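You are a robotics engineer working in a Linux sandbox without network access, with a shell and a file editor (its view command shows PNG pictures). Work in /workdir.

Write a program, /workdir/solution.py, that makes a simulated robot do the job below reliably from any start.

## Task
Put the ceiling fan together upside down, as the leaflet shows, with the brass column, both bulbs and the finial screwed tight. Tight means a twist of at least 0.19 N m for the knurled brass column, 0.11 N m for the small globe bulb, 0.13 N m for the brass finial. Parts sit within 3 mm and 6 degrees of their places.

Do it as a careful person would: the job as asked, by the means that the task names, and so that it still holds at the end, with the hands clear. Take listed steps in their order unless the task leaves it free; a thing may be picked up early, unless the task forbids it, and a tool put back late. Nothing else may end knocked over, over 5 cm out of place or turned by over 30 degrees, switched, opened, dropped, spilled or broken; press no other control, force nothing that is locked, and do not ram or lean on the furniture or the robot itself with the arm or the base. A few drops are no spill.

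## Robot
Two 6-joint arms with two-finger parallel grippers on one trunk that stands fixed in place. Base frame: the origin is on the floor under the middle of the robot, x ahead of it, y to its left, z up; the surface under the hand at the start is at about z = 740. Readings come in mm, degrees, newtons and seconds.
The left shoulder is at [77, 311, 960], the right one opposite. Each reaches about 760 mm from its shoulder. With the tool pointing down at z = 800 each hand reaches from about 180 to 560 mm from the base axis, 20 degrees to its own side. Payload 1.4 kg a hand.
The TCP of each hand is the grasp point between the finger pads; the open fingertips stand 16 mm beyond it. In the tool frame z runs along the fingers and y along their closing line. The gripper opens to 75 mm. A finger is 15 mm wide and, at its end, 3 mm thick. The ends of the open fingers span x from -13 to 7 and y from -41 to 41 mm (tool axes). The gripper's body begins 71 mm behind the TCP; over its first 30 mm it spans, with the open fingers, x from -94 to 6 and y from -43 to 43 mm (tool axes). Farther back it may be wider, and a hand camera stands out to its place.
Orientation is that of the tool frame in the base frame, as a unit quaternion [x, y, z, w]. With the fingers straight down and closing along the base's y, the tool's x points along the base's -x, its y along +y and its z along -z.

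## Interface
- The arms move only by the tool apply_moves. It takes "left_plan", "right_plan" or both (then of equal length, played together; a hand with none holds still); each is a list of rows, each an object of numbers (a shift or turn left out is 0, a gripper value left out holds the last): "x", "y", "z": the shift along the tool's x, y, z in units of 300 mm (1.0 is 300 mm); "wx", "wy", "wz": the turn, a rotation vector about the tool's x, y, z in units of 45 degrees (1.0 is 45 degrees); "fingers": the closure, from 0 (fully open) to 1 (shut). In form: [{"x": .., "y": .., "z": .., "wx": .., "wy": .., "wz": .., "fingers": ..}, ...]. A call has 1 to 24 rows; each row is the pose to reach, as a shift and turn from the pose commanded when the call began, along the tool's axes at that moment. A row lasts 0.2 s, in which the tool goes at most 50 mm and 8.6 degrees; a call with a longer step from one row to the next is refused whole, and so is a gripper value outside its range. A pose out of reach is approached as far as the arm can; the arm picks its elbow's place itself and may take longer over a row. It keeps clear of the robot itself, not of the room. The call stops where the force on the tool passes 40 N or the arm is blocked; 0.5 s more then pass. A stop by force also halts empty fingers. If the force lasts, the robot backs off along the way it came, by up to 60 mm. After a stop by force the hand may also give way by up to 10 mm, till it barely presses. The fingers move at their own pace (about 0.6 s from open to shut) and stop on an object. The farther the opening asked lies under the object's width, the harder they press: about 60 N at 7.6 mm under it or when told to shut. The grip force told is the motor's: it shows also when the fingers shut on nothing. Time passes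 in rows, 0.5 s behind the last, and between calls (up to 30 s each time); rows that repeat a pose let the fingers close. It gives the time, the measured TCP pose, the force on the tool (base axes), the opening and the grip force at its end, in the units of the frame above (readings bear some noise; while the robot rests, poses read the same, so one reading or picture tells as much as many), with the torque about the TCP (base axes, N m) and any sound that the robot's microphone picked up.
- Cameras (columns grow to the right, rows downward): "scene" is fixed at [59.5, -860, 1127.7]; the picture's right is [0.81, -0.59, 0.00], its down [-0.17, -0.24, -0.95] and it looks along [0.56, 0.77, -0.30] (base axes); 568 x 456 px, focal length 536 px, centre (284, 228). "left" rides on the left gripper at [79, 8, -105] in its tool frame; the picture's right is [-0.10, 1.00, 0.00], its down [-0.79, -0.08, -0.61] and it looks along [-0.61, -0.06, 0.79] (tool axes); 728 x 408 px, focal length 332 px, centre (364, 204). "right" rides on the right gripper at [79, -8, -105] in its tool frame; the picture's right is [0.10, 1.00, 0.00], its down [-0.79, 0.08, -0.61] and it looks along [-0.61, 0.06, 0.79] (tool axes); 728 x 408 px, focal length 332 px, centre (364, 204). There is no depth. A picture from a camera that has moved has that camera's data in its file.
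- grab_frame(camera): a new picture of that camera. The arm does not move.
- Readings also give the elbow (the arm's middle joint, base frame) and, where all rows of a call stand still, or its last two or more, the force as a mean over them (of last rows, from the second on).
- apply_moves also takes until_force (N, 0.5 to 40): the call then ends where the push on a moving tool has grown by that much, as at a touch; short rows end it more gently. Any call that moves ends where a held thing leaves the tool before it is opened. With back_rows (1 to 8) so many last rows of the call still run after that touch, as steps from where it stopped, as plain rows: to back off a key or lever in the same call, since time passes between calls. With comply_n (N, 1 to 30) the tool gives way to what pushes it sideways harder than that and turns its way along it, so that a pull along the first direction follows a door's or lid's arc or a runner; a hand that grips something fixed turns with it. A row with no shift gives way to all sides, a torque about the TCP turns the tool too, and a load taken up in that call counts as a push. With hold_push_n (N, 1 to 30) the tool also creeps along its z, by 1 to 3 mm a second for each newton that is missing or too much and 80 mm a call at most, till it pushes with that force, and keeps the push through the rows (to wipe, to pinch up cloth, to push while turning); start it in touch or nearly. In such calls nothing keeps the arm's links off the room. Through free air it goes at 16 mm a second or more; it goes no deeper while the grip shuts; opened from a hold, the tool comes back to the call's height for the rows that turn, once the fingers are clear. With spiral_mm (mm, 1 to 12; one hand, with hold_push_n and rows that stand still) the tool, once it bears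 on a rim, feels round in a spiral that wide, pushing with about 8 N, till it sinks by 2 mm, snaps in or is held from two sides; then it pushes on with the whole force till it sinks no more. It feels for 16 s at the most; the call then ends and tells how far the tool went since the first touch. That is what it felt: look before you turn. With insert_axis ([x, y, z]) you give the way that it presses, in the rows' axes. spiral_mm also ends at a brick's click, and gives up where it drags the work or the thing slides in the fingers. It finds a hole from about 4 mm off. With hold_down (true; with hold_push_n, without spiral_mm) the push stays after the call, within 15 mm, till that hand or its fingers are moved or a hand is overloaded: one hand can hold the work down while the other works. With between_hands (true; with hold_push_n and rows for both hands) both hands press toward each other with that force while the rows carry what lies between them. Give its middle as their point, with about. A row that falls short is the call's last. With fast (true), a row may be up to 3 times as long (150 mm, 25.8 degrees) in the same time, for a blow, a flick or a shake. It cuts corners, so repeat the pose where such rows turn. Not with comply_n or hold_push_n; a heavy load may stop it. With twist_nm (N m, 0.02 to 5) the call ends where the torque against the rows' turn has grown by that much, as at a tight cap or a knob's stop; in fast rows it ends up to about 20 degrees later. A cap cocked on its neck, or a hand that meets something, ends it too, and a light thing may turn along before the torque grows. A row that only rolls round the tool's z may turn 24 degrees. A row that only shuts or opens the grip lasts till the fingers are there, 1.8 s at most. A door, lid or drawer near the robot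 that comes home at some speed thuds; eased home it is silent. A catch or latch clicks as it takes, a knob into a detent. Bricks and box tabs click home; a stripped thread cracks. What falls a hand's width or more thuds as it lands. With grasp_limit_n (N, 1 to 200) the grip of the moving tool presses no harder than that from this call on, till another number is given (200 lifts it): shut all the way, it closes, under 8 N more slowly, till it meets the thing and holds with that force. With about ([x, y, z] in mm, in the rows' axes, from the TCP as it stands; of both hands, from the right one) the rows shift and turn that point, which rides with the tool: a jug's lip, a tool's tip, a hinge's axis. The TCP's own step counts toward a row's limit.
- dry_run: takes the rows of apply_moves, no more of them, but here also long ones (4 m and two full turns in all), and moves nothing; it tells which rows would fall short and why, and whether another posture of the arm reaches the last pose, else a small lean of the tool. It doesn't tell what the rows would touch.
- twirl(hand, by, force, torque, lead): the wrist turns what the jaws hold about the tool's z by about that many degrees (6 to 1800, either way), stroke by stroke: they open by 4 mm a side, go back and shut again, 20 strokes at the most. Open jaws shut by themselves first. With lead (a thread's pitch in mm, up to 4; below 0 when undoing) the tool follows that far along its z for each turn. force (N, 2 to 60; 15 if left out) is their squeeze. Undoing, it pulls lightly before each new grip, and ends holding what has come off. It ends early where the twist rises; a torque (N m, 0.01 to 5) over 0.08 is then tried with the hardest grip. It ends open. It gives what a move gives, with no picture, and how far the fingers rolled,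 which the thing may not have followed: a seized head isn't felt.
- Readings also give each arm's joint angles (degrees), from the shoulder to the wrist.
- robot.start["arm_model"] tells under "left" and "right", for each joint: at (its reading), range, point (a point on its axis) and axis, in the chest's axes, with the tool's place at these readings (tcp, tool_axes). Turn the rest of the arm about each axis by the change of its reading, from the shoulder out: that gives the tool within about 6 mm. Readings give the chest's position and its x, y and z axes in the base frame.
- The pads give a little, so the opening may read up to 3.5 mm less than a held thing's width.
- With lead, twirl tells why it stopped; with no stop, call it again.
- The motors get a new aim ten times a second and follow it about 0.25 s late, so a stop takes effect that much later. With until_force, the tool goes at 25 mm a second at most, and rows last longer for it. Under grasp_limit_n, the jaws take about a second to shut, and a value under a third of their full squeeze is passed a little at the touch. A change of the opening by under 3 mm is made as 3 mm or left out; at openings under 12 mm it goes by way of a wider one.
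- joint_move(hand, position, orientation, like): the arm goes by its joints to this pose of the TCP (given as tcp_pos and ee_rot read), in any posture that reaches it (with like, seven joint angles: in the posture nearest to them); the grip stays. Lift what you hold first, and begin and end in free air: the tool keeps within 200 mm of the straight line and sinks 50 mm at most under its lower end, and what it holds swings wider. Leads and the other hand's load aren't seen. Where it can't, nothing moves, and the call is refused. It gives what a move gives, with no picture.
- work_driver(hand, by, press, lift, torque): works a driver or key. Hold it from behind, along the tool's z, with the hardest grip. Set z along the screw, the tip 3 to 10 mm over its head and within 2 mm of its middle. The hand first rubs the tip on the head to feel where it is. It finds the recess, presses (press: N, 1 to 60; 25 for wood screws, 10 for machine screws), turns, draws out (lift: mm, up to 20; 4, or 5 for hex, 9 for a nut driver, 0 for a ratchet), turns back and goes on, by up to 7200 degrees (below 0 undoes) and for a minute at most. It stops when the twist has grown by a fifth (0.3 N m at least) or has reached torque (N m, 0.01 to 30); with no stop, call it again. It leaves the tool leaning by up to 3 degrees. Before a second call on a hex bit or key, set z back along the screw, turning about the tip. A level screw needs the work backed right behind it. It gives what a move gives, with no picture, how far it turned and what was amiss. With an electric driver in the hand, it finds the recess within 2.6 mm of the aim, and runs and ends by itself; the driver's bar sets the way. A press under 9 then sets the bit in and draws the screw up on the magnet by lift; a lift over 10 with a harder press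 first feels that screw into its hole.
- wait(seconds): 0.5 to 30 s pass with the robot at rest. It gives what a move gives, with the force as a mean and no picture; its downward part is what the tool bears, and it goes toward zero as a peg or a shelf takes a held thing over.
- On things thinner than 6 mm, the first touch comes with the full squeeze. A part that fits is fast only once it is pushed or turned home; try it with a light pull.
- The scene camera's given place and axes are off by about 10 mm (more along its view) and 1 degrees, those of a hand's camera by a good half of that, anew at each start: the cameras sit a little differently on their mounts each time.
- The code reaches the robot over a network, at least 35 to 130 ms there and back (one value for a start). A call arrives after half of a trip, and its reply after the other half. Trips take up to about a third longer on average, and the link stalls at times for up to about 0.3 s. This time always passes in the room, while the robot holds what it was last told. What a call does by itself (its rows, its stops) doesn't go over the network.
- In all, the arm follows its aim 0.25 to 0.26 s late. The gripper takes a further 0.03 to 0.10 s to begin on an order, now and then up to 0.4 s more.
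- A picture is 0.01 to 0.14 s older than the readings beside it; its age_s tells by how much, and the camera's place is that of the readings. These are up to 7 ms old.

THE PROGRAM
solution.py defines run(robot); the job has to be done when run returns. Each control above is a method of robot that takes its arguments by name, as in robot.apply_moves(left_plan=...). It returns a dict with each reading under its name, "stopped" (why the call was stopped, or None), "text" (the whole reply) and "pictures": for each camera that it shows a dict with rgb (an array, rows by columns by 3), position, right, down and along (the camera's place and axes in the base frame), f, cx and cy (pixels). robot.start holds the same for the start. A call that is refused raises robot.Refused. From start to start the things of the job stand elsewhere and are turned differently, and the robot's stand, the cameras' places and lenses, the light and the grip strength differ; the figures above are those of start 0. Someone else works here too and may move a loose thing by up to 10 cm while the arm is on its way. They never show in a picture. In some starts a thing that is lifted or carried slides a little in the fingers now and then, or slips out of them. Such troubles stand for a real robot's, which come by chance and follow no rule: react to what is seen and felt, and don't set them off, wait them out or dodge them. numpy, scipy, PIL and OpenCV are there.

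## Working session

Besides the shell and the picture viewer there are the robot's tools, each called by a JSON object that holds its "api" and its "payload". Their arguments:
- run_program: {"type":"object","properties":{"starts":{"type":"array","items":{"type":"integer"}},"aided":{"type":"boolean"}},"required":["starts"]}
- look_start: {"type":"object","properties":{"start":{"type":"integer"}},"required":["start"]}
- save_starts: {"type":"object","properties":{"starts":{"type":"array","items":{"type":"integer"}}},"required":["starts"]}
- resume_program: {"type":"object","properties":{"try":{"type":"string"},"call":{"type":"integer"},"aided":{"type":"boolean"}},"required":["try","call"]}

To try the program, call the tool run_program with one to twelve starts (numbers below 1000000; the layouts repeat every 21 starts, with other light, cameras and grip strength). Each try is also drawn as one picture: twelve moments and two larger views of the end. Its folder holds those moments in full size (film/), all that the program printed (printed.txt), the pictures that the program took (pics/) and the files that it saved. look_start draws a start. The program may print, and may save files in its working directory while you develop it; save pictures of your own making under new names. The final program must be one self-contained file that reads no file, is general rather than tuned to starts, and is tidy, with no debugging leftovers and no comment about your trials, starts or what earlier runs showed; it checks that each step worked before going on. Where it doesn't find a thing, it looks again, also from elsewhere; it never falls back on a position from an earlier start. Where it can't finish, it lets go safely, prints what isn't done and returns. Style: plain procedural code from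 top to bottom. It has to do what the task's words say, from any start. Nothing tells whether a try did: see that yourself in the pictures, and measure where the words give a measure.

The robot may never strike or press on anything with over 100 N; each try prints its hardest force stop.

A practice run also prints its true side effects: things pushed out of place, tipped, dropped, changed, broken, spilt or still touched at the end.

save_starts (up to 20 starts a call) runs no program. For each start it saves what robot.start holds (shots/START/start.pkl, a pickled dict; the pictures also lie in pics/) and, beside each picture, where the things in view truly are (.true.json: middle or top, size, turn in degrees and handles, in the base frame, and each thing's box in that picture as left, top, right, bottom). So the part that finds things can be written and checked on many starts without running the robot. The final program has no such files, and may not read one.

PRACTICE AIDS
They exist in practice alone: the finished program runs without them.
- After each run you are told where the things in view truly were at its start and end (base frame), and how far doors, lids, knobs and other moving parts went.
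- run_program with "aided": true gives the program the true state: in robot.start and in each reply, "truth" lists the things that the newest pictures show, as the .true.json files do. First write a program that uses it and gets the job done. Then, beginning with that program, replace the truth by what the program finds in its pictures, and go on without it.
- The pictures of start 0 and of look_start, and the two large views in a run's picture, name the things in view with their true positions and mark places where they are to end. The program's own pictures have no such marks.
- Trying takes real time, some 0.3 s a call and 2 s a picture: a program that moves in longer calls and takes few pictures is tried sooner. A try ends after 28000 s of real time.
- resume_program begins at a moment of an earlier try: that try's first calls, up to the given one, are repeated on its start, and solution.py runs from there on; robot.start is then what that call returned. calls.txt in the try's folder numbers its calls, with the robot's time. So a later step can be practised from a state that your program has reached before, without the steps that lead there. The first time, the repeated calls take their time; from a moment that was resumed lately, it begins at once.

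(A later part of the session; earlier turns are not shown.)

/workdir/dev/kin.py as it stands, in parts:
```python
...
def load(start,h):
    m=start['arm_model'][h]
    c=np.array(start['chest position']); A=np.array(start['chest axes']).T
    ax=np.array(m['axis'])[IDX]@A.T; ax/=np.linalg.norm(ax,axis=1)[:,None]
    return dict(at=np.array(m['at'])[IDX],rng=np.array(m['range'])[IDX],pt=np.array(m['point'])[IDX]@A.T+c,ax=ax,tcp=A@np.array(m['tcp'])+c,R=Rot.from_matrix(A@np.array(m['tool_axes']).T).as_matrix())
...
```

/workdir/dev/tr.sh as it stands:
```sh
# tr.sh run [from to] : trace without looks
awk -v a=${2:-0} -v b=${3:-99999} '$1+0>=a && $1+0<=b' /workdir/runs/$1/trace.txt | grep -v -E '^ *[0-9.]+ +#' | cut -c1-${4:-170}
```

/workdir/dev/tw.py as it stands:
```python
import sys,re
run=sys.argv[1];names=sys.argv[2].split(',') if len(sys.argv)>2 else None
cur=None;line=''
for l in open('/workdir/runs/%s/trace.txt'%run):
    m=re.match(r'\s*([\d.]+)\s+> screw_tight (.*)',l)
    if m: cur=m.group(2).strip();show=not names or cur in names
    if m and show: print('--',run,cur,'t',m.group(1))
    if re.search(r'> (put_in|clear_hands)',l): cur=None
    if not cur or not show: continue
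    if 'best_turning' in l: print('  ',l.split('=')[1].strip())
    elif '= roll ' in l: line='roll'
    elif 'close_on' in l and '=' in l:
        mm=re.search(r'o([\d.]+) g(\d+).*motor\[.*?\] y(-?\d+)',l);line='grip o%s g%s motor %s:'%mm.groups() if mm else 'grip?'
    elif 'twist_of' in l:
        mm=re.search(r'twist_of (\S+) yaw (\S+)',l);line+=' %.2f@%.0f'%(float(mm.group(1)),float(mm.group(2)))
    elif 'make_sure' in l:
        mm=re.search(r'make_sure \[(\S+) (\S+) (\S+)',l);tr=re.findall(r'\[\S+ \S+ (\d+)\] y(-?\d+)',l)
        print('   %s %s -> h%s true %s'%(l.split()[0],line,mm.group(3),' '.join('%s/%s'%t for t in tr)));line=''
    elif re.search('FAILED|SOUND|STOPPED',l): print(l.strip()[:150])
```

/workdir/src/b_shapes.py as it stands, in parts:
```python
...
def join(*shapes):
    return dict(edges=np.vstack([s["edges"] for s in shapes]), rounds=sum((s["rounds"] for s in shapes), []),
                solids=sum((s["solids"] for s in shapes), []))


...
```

```bash
cd /workdir && for s in 78 80 74 66; do python dev/tw.py 017_start$s "bulb 1,bulb 2" ; done; bash dev/tr.sh 017_start69 690 708 220; cat src/j_plan.py
```

```text
-- 017_start78 bulb 1 t 490.1
   best_turning_grasp left back -0 pitch 58 [-18 30 90 20 46 39]
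   521.1 roll -> h3.9 true 761/-54 925/131
   534.1 roll -> h1.3 true 761/-54 923/117
   547.2 roll -> h0.3 true 761/-54 922/-4
   564.0 grip o31.0 g42 motor -90: 0.04@-82 0.09@-88 0.11@-92 0.41@-95 0.17@-95 -> h0.3 true 761/-54 922/-24
   566.9  -> h0.2 true 761/-54 922/-24
-- 017_start78 bulb 2 t 717.9
   best_turning_grasp right back -0 pitch 58 [17 34 81 32 -51 -50]
   748.8 roll -> h3.2 true 925/75 922/-24
   762.0 roll -> h0.3 true 922/33 922/-24
   775.0 roll -> h0.4 true 922/28 922/-25
   788.1 roll -> h-0.1 true 922/26 922/-25
   803.2 grip o30.8 g43 motor -94: 0.10@76 0.15@72 0.12@69 0.51@67 0.38@67 -> h0.3 true 922/10 922/-26
   806.1  -> h0.3 true 922/10 922/-26
-- 017_start80 bulb 1 t 496.0
   best_turning_grasp left back 22 pitch 58 [-17 36 78 30 50 46]
   523.1 roll -> h3.9 true 761/158 925/125
   536.2 roll -> h1.4 true 761/158 923/129
   549.3 roll -> h0.4 true 761/158 922/-20
   562.5 roll -> h0.2 true 761/158 922/-23
   576.8 grip o30.6 g42 motor -90: 0.06@-66 0.06@-74 0.49@-79 0.22@-79 -> h0.3 true 761/158 922/-43
   579.6  -> h0.3 true 761/158 922/-43
-- 017_start80 bulb 2 t 639.1
   best_turning_grasp right back -0 pitch 58 [16 41 68 44 -53 -57]
   667.6 roll -> h3.6 true 925/170 922/-43
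   680.8 roll -> h0.7 true 922/115 922/-43
   693.9 roll -> h0.7 true 922/84 922/-44
   707.0 roll -> h0.4 true 922/83 922/-44
   721.6 grip o30.6 g44 motor -93: 0.03@79 0.11@71 0.68@67 0.47@67 -> h0.2 true 922/64 922/-47
   724.9  -> h0.3 true 922/64 922/-47
-- 017_start74 bulb 1 t 1066.2
   best_turning_grasp left back -0 pitch 58 [-22 17 109 7 36 28]
   1097.0 roll -> h3.4 true 761/-147 925/104
   1110.0 roll -> h0.6 true 761/-147 922/77
 693.7  = make_sure [0.1 -0.1 -0.2 -0.3 -0.4 0] finial[515 0 1014] y125 t0
 696.5  FAILED in close_on : the fingers did not get the finial
 696.5 > clear_hands 
 701.5  = forget bulb 2
 706.3 > screw_tight finial
 706.3  = best_turning_grasp right back 0 pitch 68 [32 15 105 -7 -4 -1]


# ---------------------------------------------------------------- choosing grasps and places
# A grasp is a pose of the tool in the part's frame. For each kind: the point gripped, where that lies between the
# pads, the part's width there, the squeeze, the step between like grasps round it, and the hand's pitches, best first.
# A seat is a place in the fan: its height on the part that carries it, how far above that the hole is entered,
# how deep the part then sinks freely, how far above it the way down begins, the point of the part that enters,
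# how far off that may be, and the play of the seated part.
# A thread has its tight twist, the squeeze for that, how far below the grip it is rolled and how far that sinks it.

def grip(point, pad, width, opening, squeeze, step, pitches):
    return SimpleNamespace(point=point, pad=np.array(pad), width=width, opening=opening, squeeze=squeeze,
                           step=step, pitches=pitches)


def seat(carrier, height, entry, depth, above, tip, slack, play):
    return SimpleNamespace(carrier=carrier, height=height, entry=entry, depth=depth, above=above, tip=tip * Z,
                           slack=slack, play=np.repeat(play, [2, 1, 2, 1]))


def thread(tight, squeeze, below, advance):
    return SimpleNamespace(tight=tight, squeeze=squeeze, below=below, advance=advance)


GRIPS = dict(motor=grip(125 * Z, (-4, 0, 3), 12, 40, 200, 90, (44, 52, 36, 60)),
             paddle=grip(26 * X + 8 * Z, (-3, 0, 6), 17, 38, 200, 180, (-12, -16, -8, -20, -4, 0, 6, 13, 20)),
             cover=grip(26 * Z, (-3, 0, 6), 54, 72, 60, 15, (48, 54, 42, 36, 60)),
             pan=grip(18.5 * Z, (-3, 0, 5), 32, 48, 60, 90, (48, 52, 44, 56, 38)),
             column=grip(34 * Z, (-3, 0, 8), 24, 46, 60, 15, (48, 54, 42, 60, 66, 72, 78)),
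             bulb=grip(38.6 * Z, (-2, 0, 4), 32, 46, 40, 15, (58, 64, 52, 70, 46)),
             shade=grip(99.5 * Z, (-1, 0, 8), 38, 60, 60, 15, (60, 64, 56, 68, 50)),
             washer=grip(8.8 * Z, (0, 0, 11), 34, 52, 30, 15, (46, 50, 42, 38)),
             finial=grip(11 * Z, (-1, 0, 9), 24, 42, 40, 15, (68, 62, 74, 56, 50)))
SEATS = dict(paddle=seat("motor", SOCKET_TOP + 0.8, 20.2, 20, 45, -21, 0.7, (2, 3, 2.5, 3)),
             cover=seat("motor", COLLAR_TOP, 71.4, 71, 100, 0, 1.5, (1, 0.4, 0.3, 1)),
             pan=seat("motor", 134.4, 37.6, 37, 65, 0, 0.8, (0.3, 0.4, 0.4, 2)),
             column=seat("motor", 160.3, 11.7, 2.2, 40, 0, 0.8, (0.4, 1, 0.5, 1)),
             bulb=seat("pan", 11.2, 13.2, 6.6, 38, 1, 1, (0.6, 1.5, 1, 1)),
             shade=seat("column", -22.8, 36, 36, 140, 88, 0.5, (0.4, 0.7, 1.5, 1)),
             washer=seat("column", 81.3, 19.6, 19, 45, 0, 0.7, (0.8, 0.7, 1, 1)),
             finial=seat("column", 90.2, 10.7, 4, 35, 0, 0.8, (0.4, 1, 1, 1)))
THREADS = dict(column=thread(0.19, 200, 9, 1.1), bulb=thread(0.11, 45, 8, 1.8), finial=thread(0.13, 200, 0, 0.7))
ORDER = ["paddle 1", "paddle 2", "paddle 3", "paddle 4", "cover", "pan", "column", "bulb 1", "bulb 2", "shade",
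         "washer", "finial"]
LIFTS = np.array([0, 25, 55])
STROKE = 21.0                           # how far a finger slides along a part that it rolls
SWING = 22.0                            # how far a hand swings round a part that it grips and turns
SITE = np.array([478, 0, FELT])         # where both arms can work round the fan's axis


def is_round(name):
    return GRIPS[kind_of(name)].step < 90


def level(name):
    """Turns a round part's frame about its axis, so that its x points down or else ahead."""
    parent, pose = job.frames[name]
    if is_round(name):
        job.frames[name] = (parent, pose @ spin(Z, heading((0.1 * X - Z) @ pose_of_frame(name)[:3, :3])))


def fitting_grasps(name):
    """The grasps with which a part can be put into the fan, and the merit of each."""
    own = GRIPS[kind_of(name)]
    yaw, rank = (a.ravel() for a in np.meshgrid(np.arange(0, 360, own.step), range(len(own.pitches))))
    return tool_pose(own.point, yaw, np.array(own.pitches)[rank]) @ shift(-own.pad), 0.88 ** rank


def moving_grasps(name):
    """The grasps with which a part can be moved to another spot, and the merit of each."""
    own, pose, (grasps, merit) = GRIPS[kind_of(name)], pose_of_frame(name), fitting_grasps(name)
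    if not is_round(name):
        return grasps, merit
    hands = [(pitch, 0, own.pad, 1) for pitch in (0, 15, 30, 42, 50)]
    if kind_of(name) == "bulb":
        hands += [(pitch, roll, np.array([3, 0, depth]), 0.8 - depth / 30) for depth in (6, 9, 12)
                  for pitch, roll in ((52, 0), (55, 0), (57, 15), (57, -15), (59, 25), (59, -25))]
    grasps, merits = [grasps], [0.8 * merit]
    for pitch, roll, pad, worth in hands:
        tools = tool_pose(apply(pose, own.point), heading(pose[:3, 1]) + np.arange(0, 360, 10), pitch)
        more = inv(pose) @ tools @ spin(Z, roll) @ shift(-pad)
        askew = np.abs(more[:, 2, 1])
        keep = askew < (0.94 if kind_of(name) == "bulb" else 0.2)
        grasps.append(more[keep])
        merits.append(worth * (1 - askew[keep] ** 2))
    return np.vstack(grasps), np.concatenate(merits)


def retreat(tools):
    """The way along which a tool comes to a grasp and leaves it."""
    return unit(Z - 0.7 * tools[..., :3, 2])


def grasp_comfort(hand, name, pose, grasps, scene=None):
    """How well the open hand gets to each grasp of a part at this pose; a straight wrist and level jaws are best."""
    tools, scene = pose @ grasps, scene_of([name]) if scene is None else scene
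    stages = shift(np.multiply.outer(LIFTS, retreat(tools))) @ tools
    merit = (1 - np.abs(joint_angles(hand, tools)[:, 4:]).sum(1) / 500) * (1 - np.abs(tools[:, 2, 1]))
    return merit * comfort(hand, stages, scene, [body_of(name, pose)], GRIPS[kind_of(name)].opening)


def comfort_at_fan(hand, name, stages):
    fan = ["motor", *job.done]
    return comfort(hand, stages, scene_of([name, *fan]), [body_of(part) for part in fan], GRIPS[kind_of(name)].width + 12)


def seat_poses(name):
    """The poses in which a part may sit in its seat, in the base frame."""
    carrier, pose = job.seats[name]
    return pose_of_frame(carrier) @ pose @ spin(Z, np.arange(0, 360, dict(paddle=360, pan=180).get(kind_of(name), 10)))


def seating_stages(name, poses):
    """The poses that a part passes through on its way into a seat, from the last to the first."""
    own = SEATS[kind_of(name)]
    steps = shift(np.outer([own.entry - own.depth, own.entry, own.above + 10], Z))
    steps = [steps[0] @ spin(Z, -SWING), *steps] if kind_of(name) in THREADS else steps
    return np.array([poses @ step for step in steps])


def best_seat_pose(hand, name, grasp):
    """The comfort and the pose of the best way to seat a part that is held with this grasp."""
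    poses = seat_poses(name)
    wrist = np.abs(joint_angles(hand, poses @ grasp)[:, 4:]).sum(1)
    scores = comfort_at_fan(hand, name, seating_stages(name, poses) @ grasp) * (1 - wrist / 400)
    return scores.max(), poses[scores.argmax()]


def best_fitting_grasp(name):
    """The score, hand and grasp with which a part is best taken from where it is and seated."""
    level(name)
    grasps, merit = fitting_grasps(name)
    best = (0, None, None)
    for hand in HANDS:
        scores = merit * grasp_comfort(hand, name, pose_of_frame(name), grasps)
        for k in np.argsort(-scores)[:12]:
            if scores[k] > best[0]:
                found = (scores[k] * best_seat_pose(hand, name, grasps[k])[0], hand, grasps[k])
                best = max(best, found, key=lambda plan: plan[0])
    return best


def fan_at(pose, paddles=(-125, -35, 55, 145)):
    """The motor with paddles in these sockets, as a scene."""
    sockets = spin(Z, list(paddles)) @ shift(SOCKET_AT, 0, SOCKET_TOP) if len(paddles) else []
    return [(SHAPES["motor"], pose)] + [(SHAPES["paddle"], pose @ socket) for socket in sockets]


def swept_by_fan():
    """What the motor and its paddles will yet pass through, as a scene."""
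    if all(name in job.done for name in ORDER[:4]):
        return []
    way = [body for pose in straight(pose_of_frame("motor"), job.site, 25) for body in fan_at(pose, ())]
    return way + fan_at(job.site, (-150, -137, -125, *range(-95, 146, 15)))


def later_comfort(name, pose):
    """How well a part at this pose can be taken when its turn comes."""
    gone = ["motor", *ORDER[:ORDER.index(name) + 1]]
    scene = scene_of([name]) if kind_of(name) == "paddle" else scene_of(gone) + fan_at(job.site)
    grasps, merit = fitting_grasps(name)
    return max((merit * grasp_comfort(hand, name, pose, grasps, scene)).max() for hand in HANDS)


def gap_of(name, poses, scene, reach):
    return gaps(apply(np.reshape(poses, (-1, 4, 4)), skin_of(SHAPES[kind_of(name)])), scene, reach)


def free_poses(hand, name):
    """Poses in which a part could be laid on the felt near an arm, the roomiest first."""
    board = pose_of_frame("board")
    size = 45 if kind_of(name) == "paddle" else length(skin_of(SHAPES[kind_of(name)])[:, :2]).max()
    spots = apply(board, grid(200 - size, 480 - size, 20))
    out = length((spots - SHOULDERS[hand])[:, :2])
    able = (out > 270) & (out < 480 + 2 * size)
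    spots, out = spots[able], out[able]
    scene = scene_of([name]) + swept_by_fan() + job.shunned
    room = gaps(spots[:, None] + np.outer([8, 22, 50, 85], Z), scene, size + 60) - size
    poses = []
    for _ in range(7 if len(spots) else 0):
        k = np.argmax(room - np.abs(out - 380) / 8)
        if room[k] > 15:
            yaws = heading(spots[k] - SHOULDERS[hand]) + np.array([0, 30, -30, 60, -60, 90, -90, 135, -135, 180])
            poses += [pose for rest, _ in RESTS[kind_of(name)] for pose in shift(spots[k]) @ spin(Z, yaws) @ rest]
        room[length(spots - spots[k]) < 45] = -np.inf
    poses = np.reshape(poses, (-1, 4, 4))
    if not len(poses):
        return poses
    on_board = (np.abs(apply(inv(board) @ poses, skin_of(SHAPES[kind_of(name)]))[..., :2]) < [240, 515]).all((1, 2))
    return poses[on_board & (gap_of(name, poses, scene, 10) >= 10)]


def best_move(name, hands, grasps, merits):
    """The score, hand, grasp and new pose with which a part is best laid down for later.

    The merits tell for each hand how good each grasp is to begin with.
    """
    best = (0, None, None, None)
    for hand, merit in zip(hands, merits):
        good = np.argsort(-merit)[:16]
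        for pose in free_poses(hand, name) if merit.max() > best[0] else []:
            scores = merit[good] * grasp_comfort(hand, name, pose, grasps[good])
            if scores.max() > best[0]:
                found = (scores.max() * (0.02 + later_comfort(name, pose)), hand, grasps[good[scores.argmax()]], pose)
                best = max(best, found, key=lambda plan: plan[0])
            if best[0] > 0.5 * merit.max():
                break
    return best


def choose_site():
    """Where to stand the motor: near the best spot and, if it can be, clear of the other parts."""
    spots = SITE + grid(45, 30, 3)
    costs = length(spots - SITE)
    costs[length(spots - apply(pose_of_frame("board"), DOWEL)) < 88] = np.inf
    for name in NAMES[1:]:
        costs += 12 * (gap_of(name, shift(-spots) @ pose_of_frame(name), fan_at(np.eye(4), ()), 20) < 9)
    job.site = shift(spots[costs.argmin()])


def best_stand(name, nominal):
    """The motor's pose, near the nominal one, in which a paddle is best put into its socket."""
    shifts, turns = grid(36, 36, 12), np.arange(-12, 13, 4)
    poses = (shift(shifts)[:, None] @ nominal @ spin(Z, turns)).reshape(-1, 4, 4)
    scores, (grasps, merit) = np.zeros(len(poses)), fitting_grasps(name)
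    stages = shift(np.outer([0, SEATS["paddle"].above + 10], Z))[:, None] @ poses @ job.seats[name][1]
    for hand in HANDS:
        ease = leeway(angles_for(hand, stages[:, :, None] @ grasps)).min(0).clip(0, 14)
        scores = np.maximum(scores, (ease * merit * grasp_comfort(hand, name, pose_of_frame(name), grasps)).max(1))
    scores = (scores + 0.01) * (1 - length(shifts)[:, None] / 150 - np.abs(turns) / 100).ravel()
    scores[length(poses[:, :3, 3] - apply(pose_of_frame("board"), DOWEL)) < 88] = 0
    others = [part for part in NAMES[1:] if is_loose(part) and part != name]
    sockets = [heading(job.seats[part][1][:3, 3]) for part in job.done]
    for k in np.argsort(-scores)[:40]:
        way = [body for pose in straight(pose_of_frame("motor"), poses[k], 20) for body in fan_at(pose, sockets)]
        way += fan_at(poses[k], [heading(job.seats[name][1][:3, 3])])
        if all(gap_of(part, pose_of_frame(part), way, 10) > 6 for part in others):
            return poses[k]
    return nominal


def best_shove(goal):
    """The hand and the grasp that take the motor farthest toward a pose, and how far along the way that is."""
    now, (grasps, merit) = pose_of_frame("motor"), fitting_grasps("motor")
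    way, best = straight(now, goal, 12), (0, None, None, None)
    for hand in HANDS:
        scores = merit * grasp_comfort(hand, "motor", now, grasps)
        eased = np.minimum.accumulate(leeway(angles_for(hand, way[:, None] @ grasps)), 0) > 6
        gains = eased.mean(0) ** 2 * np.sqrt(scores)
        k = gains.argmax()
        if gains[k] > best[0]:
            best = (gains[k], hand, grasps[k], way[eased[:, k].sum() - 1])
    return best[1:]


def best_turning_grasp(name):
    """The hand and the grasp that have most room to roll a part down its thread, and the grasp to tighten it."""
    grasps, merit = fitting_grasps(name)
    ahead = shift(unit(grasps[:, :3, 2] * [1, 1, 0]) * STROKE - THREADS[kind_of(name)].below * Z)
    best = (0, None, None, None)
    for hand in HANDS:
        wrist = np.abs(joint_angles(hand, pose_of_frame(name) @ grasps)[:, 4:]).sum(1)
        for back in (0, SWING):
            stages = [pose @ step @ grasps for pose in (pose_of_frame(name), seat_pose(name))
                      for step in (ahead, spin(Z, back), spin(Z, back - SWING))]
            scores = np.sqrt(merit) * comfort_at_fan(hand, name, stages) * (1 - wrist / 250 - back / 200)
            found = (scores.max(), hand, grasps[scores.argmax()], spin(Z, back) @ grasps[scores.argmax()])
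            best = max(best, found, key=lambda plan: plan[0])
    if best[1] is None:
        raise Failed("no hand has room to turn the %s" % name)
    return best[1:]
```

```bash
cd /workdir && cat dev/head.py dev/lib.py | head -90; ls runs/017_start69 | head -30; cat src/h_move.py
```

```text
import os,sys,shutil
os.environ['OMP_NUM_THREADS']=os.environ['OPENBLAS_NUM_THREADS']='1'
sys.path.insert(0,'/workdir/dev')
exec(open('/workdir/dev/lib.py').read())
cv2.setNumThreads(1)
import glob,json,pickle,sys,os,time
for _f in sorted(glob.glob('/workdir/src/*.py')): exec(compile(open(_f).read(),_f,'exec'))
np.set_printoptions(precision=2,suppress=True,linewidth=200)
from mont import mont
from util import Log
def rawpic(path):
    j=json.load(open(path[:-4]+'.json')); j['rgb']=cv2.imread(path)[...,::-1]; return j
def loadpic(path):
    j=rawpic(path); p=prepare(j); p['path']=path; p['raw']=j['rgb']; return p
def readlog(d):
    f=open(d+'/log.pkl','rb');o=[]
    while True:
        try:o.append(pickle.load(f))
        except Exception: return o
def shot_truth(k):
    T={}
    for c in ('scene','left','right'):
        for t in json.load(open(f'/workdir/shots/{k}/pics/000_{c}.true.json'))['things']:
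            if all(u['centre']!=t['centre'] for u in T.setdefault(t['name'],[])): T[t['name']].append(t)
    return T
def plot(panels,cols=3,W=420,H=300,out='/workdir/v/m.png'):
    """panels: list of (title,[(x,y,bgr,line)])"""
    ims=[]
    for title,series in panels:
        im=np.full((H,W,3),255,np.uint8);xs=np.concatenate([s[0] for s in series]);ys=np.concatenate([s[1] for s in series])
        lo=np.array([xs.min(),ys.min()]);hi=np.array([xs.max(),ys.max()]);sp=(hi-lo)+1e-9;lo=lo-.05*sp;sp=sp*1.1
        f=lambda x,y:(int((x-lo[0])/sp[0]*(W-1)),int(H-1-(y-lo[1])/sp[1]*(H-1)))
        for a in (0,1):
            st=10**np.floor(np.log10(sp[a]/3));st*=1 if sp[a]/st<9 else 2 if sp[a]/st<18 else 5
            for v in np.arange(np.ceil(lo[a]/st),(lo[a]+sp[a])/st)*st:
                p=f(v,v);c=(150,)*3 if abs(v)<1e-9 else (225,)*3
                cv2.line(im,(p[0],0) if a==0 else (0,p[1]),(p[0],H) if a==0 else (W,p[1]),c);cv2.putText(im,'%g'%round(v,6),(p[0]+2,H-3) if a==0 else (2,p[1]-2),0,.35,(0,0,0))
        for x,y,c,line in series:
            P=[f(a,b) for a,b in zip(x,y)]
            for p in P: cv2.circle(im,p,2,c,-1)
            if line: cv2.polylines(im,[np.array(P)],False,c)
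        cv2.putText(im,title,(40,14),0,.5,(0,0,0));cv2.rectangle(im,(0,0),(W-1,H-1),(0,0,0));ims.append(im)
    mont(ims,cols,1,out=out)
COL=[(0,0,255),(255,0,0),(0,160,0),(0,0,0),(200,0,200),(0,160,200)]
def pose_of(r,h):
    T=shift(np.array(r[h+'_tcp_pos']));T[:3,:3]=Rotation.from_quat(r[h+'_ee_rot']).as_matrix();return T
KIND={'ceiling fan motor':'motor','fan paddle':'paddle','hub cover':'cover','lamp pan':'pan','amber lamp shade':'shade','thick black washer':'washer','knurled brass column':'column','small globe bulb':'bulb','brass finial':'finial','tan felt board':'board'}
def draw(pic,camera,names=None,s=1.5,crop=None,rot=True,label=None):
    im=cv2.resize(np.ascontiguousarray(pic['raw'][...,::-1]),None,fx=s,fy=s,interpolation=cv2.INTER_CUBIC)
    back=inv(pose_of_frame(camera+' camera'))
    for n in (parts() if names is None else names):
        sh,bl=(finger_outline(n,opening_of(n)),[]) if n in HANDS else (SHAPES[kind_of(n)],[(a,back@b,c) for a,b,c in blinds_for(camera,n)])
        T=back@pose_of_frame(n);l=visible_lines(pic,sh,T,bl);px,nn=trace(pic,l,T)
        for p,d,t in zip(px,unit(nn),l['tones']):
            f=lambda p:tuple(int(v) for v in ((p+0.5)*s-0.5)*16)
            cv2.circle(im,f(p),10,(0,255,0),-1,cv2.LINE_AA,4)
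            if t: cv2.line(im,f(p),f(p+2*d),(0,255,255),1,cv2.LINE_AA,4)
    if rot and pic['raw'].shape[0]==408: im=im[::-1,::-1]
    if crop: im=im[int(crop[1]*s):int(crop[3]*s),int(crop[0]*s):int(crop[2]*s)]
    im=np.ascontiguousarray(im)
    if label: cv2.putText(im,label,(3,14),0,.5,(0,255,255),1)
    return im
def frames_of(run):
    """yields (call index, last reply, camera, path) for each grab_frame of a logged run"""
    d='/workdir/runs/'+run;log=readlog(d);last=log[0][2]
    files={c:[f for f in sorted(glob.glob(d+'/pics/*_%s.png'%c),key=lambda f:int(os.path.basename(f).split('_')[0]))][1:] for c in ('left','right','scene')}
    for i,(n,k,r) in enumerate(log):
        if 'left_tcp_pos' in r: last=r
        if n=='grab_frame' and files[k['camera']]: yield i,last,k['camera'],files[k['camera']].pop(0)
def start_of(run):
    d='/workdir/runs/'+run;s=dict(readlog(d)[0][2]);s['pictures']={c:rawpic(f'{d}/pics/000_{c}.png') for c in ('left','right','scene')};return s
def truth_pose(t):
    k=KIND[t['name']];c=np.array(t['centre'])
    if k=='paddle': return shift(c)@spin(Z,t['yaw'])@spin(Y,t['tilt'])@shift(-123.7,0,4.5)
    if k=='board': return shift(c[0],c[1],749)@spin(Z,t['yaw']+90)
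    return shift(c[0],c[1],c[2]-t['size'][2]/2 if t['tilt'] else 749)@spin(Z,t['yaw']+90)
def truth_init(things,spread=.5,skip=('bulb','finial')):
    n={}
    for t in things:
        k=KIND.get(t['name'])
        if k is None or k in skip: continue
        n[k]=n.get(k,0)+1;name=k+(' %d'%n[k] if k in('paddle','bulb') else '')
        attach(name,'world',truth_pose(t),[4,4,4,3,3,3] if k=='paddle' or t['tilt'] else [spread,spread,.2,.1,.1,.5])
calls.txt
film
film.png
j
log.pkl
looks.pkl
pics
printed.txt
solution.py
state_fit_column.pkl
state_fit_cover.pkl
state_fit_finial.pkl
state_fit_pan.pkl
state_fit_shade.pkl
state_fit_washer.pkl
trace.txt


# ---------------------------------------------------------------- moving the soft arms
# A joint is a spring with friction, so its aim has to lead the wanted angle: by the friction
# in the direction of motion, by its speed, and by the torque that it is to give.

STIFFNESS = np.array([1.4, 1.4, 1.4, 0.175, 0.175, 0.175])      # N m per degree
FRICTION = np.array([0.5, 0.05, 0.3, 0.65, 0.62, 0.6])          # degrees
LOAD_FRICTION = np.array([0, 0.155, 0.13, 0.15, 0.15, 0])       # degrees per N m
SAG = np.array([0, -0.15, -0.2, 0.1, 0, 0])                     # degrees
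LEAD = np.array([0.06, 0.06, 0.06, 0.18, 0.2, 0.2])             # seconds
ROW = 0.2                                                       # seconds


def tool_of(hand):
    return pose_of_frame(hand)


def aim_at_rest(hand):
    """Makes the commanded pose known again, by commanding the one that the hand has."""
    pose = link_poses(hand, job.angles[hand])[6]
    job.aims[hand] = pose
    try:
        take_readings(job.robot.joint_move(hand=hand, position=pose[:3, 3].tolist(),
                                           orientation=Rotation.from_matrix(pose[:3, :3]).as_quat().tolist()))
    except job.robot.Refused:
        pass


def play(hand, aims, **options):
    """Sends joint aims as rows, adding rows where a step would be too long."""
    poses = [job.aims[hand]]
    for pose in link_poses(hand, np.clip(aims, LOWEST - [0, 0, 7, 0, 0, 0], HIGHEST))[:, 6]:
        step = six_of(inv(poses[-1]) @ pose)
        count = int(max(length(step[:3]) / 48, length(step[3:]) / 8.3)) + 1
        poses += [poses[-1] @ nudge(step * k / count) for k in range(1, count)] + [pose]
    for first in range(1, len(poses), 24):
        rows = six_of(inv(poses[first - 1]) @ np.array(poses[first:first + 24])) / [300, 300, 300, 45, 45, 45]
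        plan = [dict(zip(("x", "y", "z", "wx", "wy", "wz"), row)) for row in rows.tolist()]
        take_readings(job.robot.apply_moves(**{hand + "_plan": plan}, **options))
        job.aims[hand] = poses[first + len(plan) - 1]
        if job.reply["stopped"]:
            reason = job.reply["stopped"]
            aim_at_rest(hand)
            raise Failed("the %s arm was stopped: %s" % (hand, reason))


def drive(hand, angles, push=0 * Z, twist=0.0, free=True):
    """Takes the joints through one posture a row, pressing with a force and a twist about the vertical.

    It leaves them at rest. After a free move it learns how much more lead each joint needs hereabouts.
    """
    moves = np.diff(np.vstack([job.angles[hand], angles]), axis=0)
    sides, run = np.sign(moves.round(3)) * (np.abs(moves).sum(0) > 0.15), np.abs(moves[0])
    for k in range(1, len(sides)):
        sides[k] = np.where(sides[k], sides[k], sides[k - 1])
        run = np.abs(moves[k]) + run * (sides[k] == sides[k - 1])
    more = job.more_lead[hand] * np.exp(-np.abs(angles - job.angles[hand]) / 30)[:, None]
    poses = link_poses(hand, angles)
    torques = joint_torques(poses, poses[:, 6, :3, 3], push[..., None, :], twist * Z) - load_torques(hand, poses)
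    resting = angles + torques / STIFFNESS + SAG + more.mean(1)
    friction = FRICTION + LOAD_FRICTION * np.abs(weight_torques(hand, angles)) + (more[:, 1] - more[:, 0]) / 2
    moving = resting + friction * sides
    speeds = (moves + np.vstack([moves[1:], np.zeros(6)])) / 2 / ROW
    job.more_lead[hand] = more[-1]
    play(hand, np.vstack([moving + LEAD * speeds, moving[-1], moving[-1], resting[-1]]))
    if free:
        short = (angles[-1] - job.angles[hand]).clip(-0.7, 0.7) * (run > 0.55)
        more[-1, (sides[-1] > 0) * 1, range(6)] += short * [0.6, 0.7, 0.7, 0.4, 0.4, 0.5]
        job.more_lead[hand] = more[-1].clip(-1, 1)


def follow(hand, path, pace=1.0, **options):
    """Moves through a path of postures, easing in and out."""
    corners = np.vstack([job.angles[hand], path])
    path = np.vstack([corners[0]] + [between(a, b, 2.0) for a, b in zip(corners, corners[1:])])
    tools = link_poses(hand, path)[:, 6]
    steps = six_of(inv(tools[:-1]) @ tools[1:])
    rows = np.maximum.reduce([length(steps[:, :3]) / 34, length(steps[:, 3:]) / 6.5, np.abs(np.diff(path, axis=0)).max(1) / 8])
    gone = np.r_[0, np.cumsum(rows + 1e-6)] / pace
    count = int(gone[-1]) + 2
    speed = np.minimum(np.minimum(np.arange(count) + 0.7, np.arange(count)[::-1] + 0.5) / 2, 1)
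    marks = np.cumsum(speed) / speed.sum() * gone[-1]
    drive(hand, np.array([np.interp(marks, gone, joint) for joint in path.T]).T, **options)


def settle(hand, goal, joints=(0, 1, 2, 3, 4, 5)):
    """Backs these joints off and brings them to a nearby goal from above, the same way each time."""
    chosen = np.isin(range(6), joints)
    backs = np.outer([0.8, 1, 1, 0.55, 0.2, 0], [0.6, 0.8, 0.8, 1.2, 1.1, 1.1])
    drive(hand, np.where(chosen, goal - backs, job.angles[hand]))


def slide(hand, tool, pace=0.5, **options):
    """Moves the tool straight to a pose."""
    follow(hand, angles_for(hand, straight(tool_of(hand), tool)), pace, **options)


def travel(hand, angles):
    if np.abs(angles - job.angles[hand]).max() > 0.5:
        follow(hand, route(hand, angles), free=False)


def pause(seconds=0.5):
    take_readings(job.robot.wait(seconds=seconds))


def set_fingers(hand, opening, squeeze=200):
    take_readings(job.robot.apply_moves(**{hand + "_plan": [dict(fingers=1 - opening / 75)]}, grasp_limit_n=squeeze))


def picture_from(hand):
    return prepare(job.robot.grab_frame(camera=hand)["pictures"][hand])


def viewpoint(hand, target, score, scene, distances, pitches, swept=()):
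    """A posture from which the hand's camera has a free view of the target points, and that scores well."""
    middle = target.mean(0)
    yaw, pitch, distance = (a.ravel() for a in np.meshgrid(
        heading(middle - SHOULDERS[hand]) + np.arange(-90, 91, 15), pitches, distances))
    tools = tool_pose(0 * Z, yaw, pitch)
    eyes = middle - rotate(tools, [-0.37, 0, 0.93]) * distance[:, None]
    tools[:, :3, 3] = eyes - rotate(tools, job.frames[hand + " camera"][1][:3, 3])
    angles = angles_for(hand, tools)
    scores = score(eyes) - np.abs(angles - job.angles[hand]).max(1) / 400
    order = np.flatnonzero(leeway(angles) > 4)
    best = (-np.inf, None)
    for k in order[np.argsort(-scores[order])]:
        if scores[k] > best[0] and clearance(hand, angles[k], [*scene, *swept]) >= 25:
            behind = np.zeros(len(target), bool)
            for shape, pose in scene:
                behind |= hidden(apply(inv(pose), target), apply(inv(pose), eyes[k]), shape, -0.5)
            best = max(best, (scores[k] - 2 * behind.mean(), angles[k]), key=lambda pair: pair[0])
    return best[1]
```

```bash
cd /workdir && cat > dev/calls.py <<'E'
import sys,pickle,numpy as np
run,t0,t1=sys.argv[1],float(sys.argv[2]),float(sys.argv[3])
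f=open('/workdir/runs/%s/log.pkl'%run,'rb');i=-1
F=lambda v,d=1:'['+' '.join('%g'%round(float(x),d) for x in v)+']'
while True:
    try: n,k,r=pickle.load(f)
    except Exception: break
    i+=1
    if 't' in r and t0<=r['t']<=t1 and 'left_tcp_pos' in r:
        h='left' if 'left_plan' in k or k.get('hand')=='left' else 'right'
        p=k.get(h+'_plan',[])
        print(i,'%.1f'%r['t'],n,h,len(p),p[0].get('fingers','') if p else '',k.get('grasp_limit_n',''),'tcp',F(r[h+'_tcp_pos']),'o',r[h+'_opening'],'g',r[h+'_grasp_force'],'F',F(r[h+'_contact_force']),'M',F(r[h+'_torque'],2),r.get('stopped') or '')
E
python dev/calls.py 017_start69 688 698; python dev/calls.py 017_start69 785 794; python dev/calls.py 017_start75 830 838; cat src/c_parts.py | sed -n 60,125p
```

```text
388 689.1 apply_moves right 5   tcp [510.1 -3.2 1012.6] o 22.6 g 58.0 F [0.6 -0.6 0.2] M [0.03 0.01 0.17] 
389 689.9 apply_moves right 1 0.52 200 tcp [510.6 -3.9 1012.9] o 35.6 g 0.1 F [-0.2 -0.7 0] M [-0.01 0.01 0.02] 
390 693.7 apply_moves right 16   tcp [510.4 -6.1 1010.9] o 35.6 g 0.0 F [0.4 0.4 0.1] M [0 -0.04 -0.02] 
392 695.6 apply_moves right 5   tcp [510.1 -6.3 1011.4] o 35.6 g 0.1 F [0.9 -0.6 -0.6] M [0.01 0.02 0] 
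393 696.5 apply_moves right 1 1.0 200 tcp [510.1 -6.3 1011.3] o 31.4 g 58.5 F [0.2 1.4 0.1] M [0.02 -0.03 0.06] 
394 697.5 apply_moves right 1 0.42666666666666664 200 tcp [510.1 -6.3 1011.4] o 43.4 g 0.1 F [1.1 -0.2 0.3] M [0.02 -0.03 0] 
447 785.9 apply_moves right 1 0.52 200 tcp [511 -6.9 1012.4] o 35.8 g 0.1 F [-0.3 -0.5 -0.4] M [0.04 0 0.01] 
448 789.6 apply_moves right 16   tcp [509.1 -6.7 1010.1] o 35.8 g 0.0 F [-1.2 -0.2 -1.8] M [0.01 -0.03 0] 
450 791.5 apply_moves right 5   tcp [509 -6.5 1010.6] o 35.8 g 0.0 F [0 0.4 -0.4] M [-0.03 0 -0.03] 
451 792.7 apply_moves right 1 1.0 200 tcp [509.3 -6.9 1010.6] o 31.6 g 57.9 F [-0.1 0.7 0.3] M [-0.08 -0.13 0] 
452 793.6 apply_moves right 1 0.41333333333333333 200 tcp [509.4 -7 1011] o 44.4 g 0.1 F [0.2 0 1] M [-0.01 0.02 0] 
485 831.0 apply_moves left 24   tcp [509.2 6.5 1018.8] o 32.7 g 35.5 F [-5.3 -0.1 2.9] M [-0.11 0.24 -0.09] 
486 832.9 apply_moves left 6   tcp [505.8 3.3 1018.8] o 32.7 g 35.8 F [0.9 -0.1 -2] M [-0.02 -0.02 -0.06] 
488 834.8 apply_moves left 5   tcp [506.4 4.5 1018.6] o 32.7 g 35.5 F [2.9 -1.2 -3.5] M [-0.08 0 -0.02] 
489 836.1 apply_moves left 1 1.0 200 tcp [506.2 4.1 1018.4] o 32.4 g 58.7 F [1.8 -0.5 -3.6] M [-0.04 -0.04 -0.03] 
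490 837.1 apply_moves left 1 0.41333333333333333 200 tcp [506.5 4.3 1018.8] o 44.4 g 0.0 F [-1.1 -0.8 -1.1] M [-0.03 0.01 -0.01] 
               cylinder(27, 10.8, 33.8), circle(9.5, 33.8)),
    column=join(lathe([(12.05, 0), (12.05, 54.3), (10.5, 56)], sharp=(0, 2)), lathe([(2.74, 56), (2.74, 99.5), (1.5, 100.9)])),
    shade=join(lathe([(77.8, 0), (77.9, 25), (77.3, 45), (70.8, 63), (57.2, 78), (31.1, 87), (18.8, 89.9)],
                     sharp=(0,), step=5), cylinder(18.85, 89.9, 104.1), circle(3.15, 104.1)),
    washer=join(cylinder(17, 0, 8.8, tone=-1), circle(4.1, 8.8)),
    finial=join(lathe([(12, 0), (12, 14), (8.5, 19.7), (3.9, 22.3)], sharp=(0,), step=2), circle(4.15, 0, (0, -1)),
                lathe([(3.9, 22.6), (4.6, 25.9), (0.5, 29.6)], step=2)))
MIDDLES = dict(board=0 * Z, motor=85 * Z, paddle=80 * X, pan=15 * Z, bulb=36 * Z, cover=20 * Z, column=35 * Z,
               shade=85 * Z, washer=4.4 * Z, finial=9 * Z)
WEIGHTS = dict(paddle=0.9, cover=1.4, pan=1.6, column=0.9, bulb=0.2, shade=1.4, washer=0.1, finial=0.4)


def kind_of(name):
    return name.split()[0]


def mirror(hand):
    return np.array([1, 1 if hand == "left" else -1, 1])


def nominal_mount(hand):
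    """The pose of the hand's camera in the tool's frame."""
    side = mirror(hand)[1]
    mount = shift(79, 8 * side, -105)
    axes = np.c_[[-0.1 * side, 1, 0], [-0.79, -0.08 * side, -0.61], [-0.61, -0.06 * side, 0.79]]
    mount[:3, :3] = Rotation.from_matrix(axes).as_matrix()
    return mount


def finger_outline(hand, opening):
    """The lines of the open fingers as the hand's own camera sees them, each with the finger on one side."""
    runs = [(1, [(4.8, 2, 15.9), (4.8, 6.9, -11.1), (5, 21.8, -47.1), (3.4, 23.8, -51), (2.7, 24.2, -65)]),
            (1, [(-46.1, 1, -28.1), (-8.4, -1, 13.7), (5, -0.4, 16.9)]),
            (1, [(5.7, -31.6, -63.3), (5.5, -9.5, -63.2)]),
            (-1, [(-62, -25.8, -61.4), (5.4, -25.5, -61.4), (5.6, -25.4, -53.5), (5.3, -8, -11.2), (5, -3.5, 15.4),
                  (4.3, -1.2, 17.5), (-8.2, -0.6, 14.8), (-56, -3.3, -39.2)]),
            (0, [(-1.7, -17.9, -69.8), (-1.7, 1.9, -69.8)])]
    edges = []
    for side, corners in runs:
        corners = (np.array(corners) + Y * side * opening / 2) * mirror(hand)
        for a, b in zip(corners, corners[1:]):
            sight = unit(nominal_mount(hand)[:3, 3] - a)
            out = unit(np.cross(sight, b - a)) * mirror(hand)[1]
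            edges.append(edge_points(a, b, unit(out + sight), unit(out - sight), 2.5, -1))
    return dict(edges=np.vstack(edges), rounds=[], solids=[])


@lru_cache(maxsize=None)
def gripper_shape(opening):
    """The fingers and the gripper's body, in the tool's frame."""
    sections = np.array([[(x, y, z) for x in (back, 5.5) for y in (0, thick)] for z, back, thick in
                         [(16, -9, 2.5), (-11, -31, 7), (-35, -53, 17), (-50, -80, 24), (-62, -94, 25.5)]])
    pieces = [np.vstack(pair) + Y * opening / 2 for pair in (sections[:2], sections[1:4], sections[3:])]
    body = block(-94, 6, 45, -101, -62)
    return dict(bulk(body), solids=pieces + [piece * [1, -1, 1] for piece in pieces] + body["solids"])


def wrist_shape(hand):
    """The gripper's motor and the camera on its rod, in the tool's frame."""
    return bulk(join(moved(cylinder(32, -200, -101), shift(-44 * X)), block(-15, 85, 10, -140, -115),
                     moved(block(-12, 12, 12, -24, -1.5), nominal_mount(hand))))


WRISTS = {hand: wrist_shape(hand) for hand in ("left", "right")}
ARM_SHAPES = {1: bulk(block(-35, 35, 45, 0, 300)), 3: bulk(block(-80, 35, 38, -30, 105)),
              2: bulk(prism(rectangle(-95, 35, 45, -35), rectangle(-95, -25, 42, 280)))}
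```

```bash
cd /workdir && awk '$1+0>=800 && $1+0<=838' runs/017_start75/trace.txt | cut -c1-200; awk '$1+0>=664 && $1+0<=697' runs/017_start69/trace.txt | grep '#' | cut -c1-200; cat dev/zoom.py; cat dev/show.py
```

```text
 805.5  = roll [-0.1 -0.1 -0.2 -0.8 -0.2 0] F[0.9 -0.7 0.4] M[-0.02 -0.02 0.04] o27.9 g0
 805.5  #195 L shade 66/0.66; washer 38/0.89; finial 40/0.50
 805.5  = make_sure [-0.1 -0.1 -0.4 -0.8 -0.2 0] finial[515 1 1014] y-146 t0
 808.5  = close_on F[0.5 -0.2 -0.2] M[-0.08 -0.05 -0.07] o22.8 g60 [7.7 0 12.3 14.9 -111.3 -9.9] motor[515 1 835] y-89 t0 finial[515 1 1014] y-146 t0
 810.2  = twist_of 0.004 yaw -44.4 F[-0.3 -0.4 -0.3] M[-0.14 -0.08 0] o22.8 g60
 812.0  = twist_of 0.079 yaw -52.4 F[-0.7 -0.7 -0.1] M[-0.01 0.02 0.07] o22.5 g60
 813.6  = twist_of 0.052 yaw -58.2 F[-2.7 2.6 0.2] M[0.1 -0.13 0.04] o22.5 g60
 814.6  = tighten 0.052 of 0.38
 818.4  #196 L shade 68/0.65[-0.8 0.6 0.7]; washer 38/0.80; finial 41/0.64
 818.4  = make_sure [-0.1 -0.1 -0.5 -0.8 -0.2 0] finial[515 1 1014] y-166 t0
 832.9  = roll [-0.1 -0.1 -0.5 -0.8 -0.2 0] F[0.9 -0.1 -2] M[-0.02 -0.02 -0.06] o32.7 g36
 832.9  #197 L shade 68/0.64[-0.8 0.5 0.6]; washer 38/0.72; finial 39/0.65
 832.9  = make_sure [-0.1 -0.1 -0.5 -0.8 -0.1 0] finial[515 1 1014] y-165 t0
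 836.1  FAILED in close_on : the fingers did not get the finial
 836.1 > clear_hands 
 667.5  #155 R shade 66/0.62; washer 38/0.74; finial 47/0.48
 681.2  #156 R shade 66/0.64; washer 38/0.72; finial 43/0.56
 693.7  #157 R shade 68/0.64; washer 38/0.73; finial 46/0.53
"""zoom.py run looks name [half-size px] [scale] [cols]: crops round a part's tip; negative look = no lines"""
from show import *
L=looks(sys.argv[1]);name=sys.argv[3];a=sys.argv[4:];ims=[]
for n in eval('['+sys.argv[2]+']'):
    e=L[abs(n)];p=restore(e,True)
    if name not in job.frames: p=restore(e,False)
    c=apply(inv(pose_of_frame(e.cam+' camera'))@pose_of_frame(name),SEATS[kind_of(name)].tip+5*Z if kind_of(name) in SEATS else middle_of(name))
    h=max(20,int(float(a[0]) if a else 35)*p['f']/c[2]);u,v=np.array([727,407])-project(p,c);W=int(a[1]) if len(a)>1 else 280;s=W/2/h
    im=draw(p,e.cam,[x for x in dict.fromkeys(e.names) if x in job.frames] if n>0 else [],s=s)
    im=cv2.getRectSubPix(im,(W,W),(float(u*s),float(v*s)));cv2.putText(im,'%d %s'%(n,e.cam),(3,14),0,.5,(0,255,255),1);ims.append(im)
mont(ims,int(a[2]) if len(a)>2 else 4,1,rot=False)
"""show.py run look-numbers [scale] [cols] [crop]; a negative number draws no lines"""
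from lib import *
import copy
def looks(run):
    f=open('/workdir/runs/%s/looks.pkl'%run,'rb');o={}
    while True:
        try: e=pickle.load(f)
        except Exception: return o
        o[e[0]]=SimpleNamespace(n=e[0],cam=e[1],names=e[2],before=e[3],after=e[4],meta=e[5],truth=e[6],run=run)
def restore(e,after=False):
    for k,v in e.before.items(): setattr(job,k,copy.deepcopy(v))
    job.cov=job.cov.astype(float)
    if after: job.frames=dict(e.after['frames']);job.errors=dict(e.after['errors'])
    rgb=cv2.imread('/workdir/runs/%s/j/%d.jpg'%(e.run,e.n))[...,::-1];p=prepare(dict(e.meta,rgb=rgb));p['raw']=rgb;return p
if __name__=='__main__':
    L=looks(sys.argv[1]);ims=[];a=sys.argv[3:];s=float(a[0]) if a else .7;crop=eval(a[2]) if len(a)>2 else None
    for n in eval('['+sys.argv[2]+']'):
        e=L[abs(n)];p=restore(e,True);ims.append(draw(p,e.cam,[x for x in e.names if x in job.frames] if n>0 else [],s=s,crop=crop,label='%d %s'%(n,e.cam)))
    mont(ims,int(a[1]) if len(a)>1 else 2,1,rot=False)
```

```bash
cd /workdir/dev && python zoom.py 017_start75 "-195,195,-197,197" finial 50 330 4
```

```text
(no output)
```

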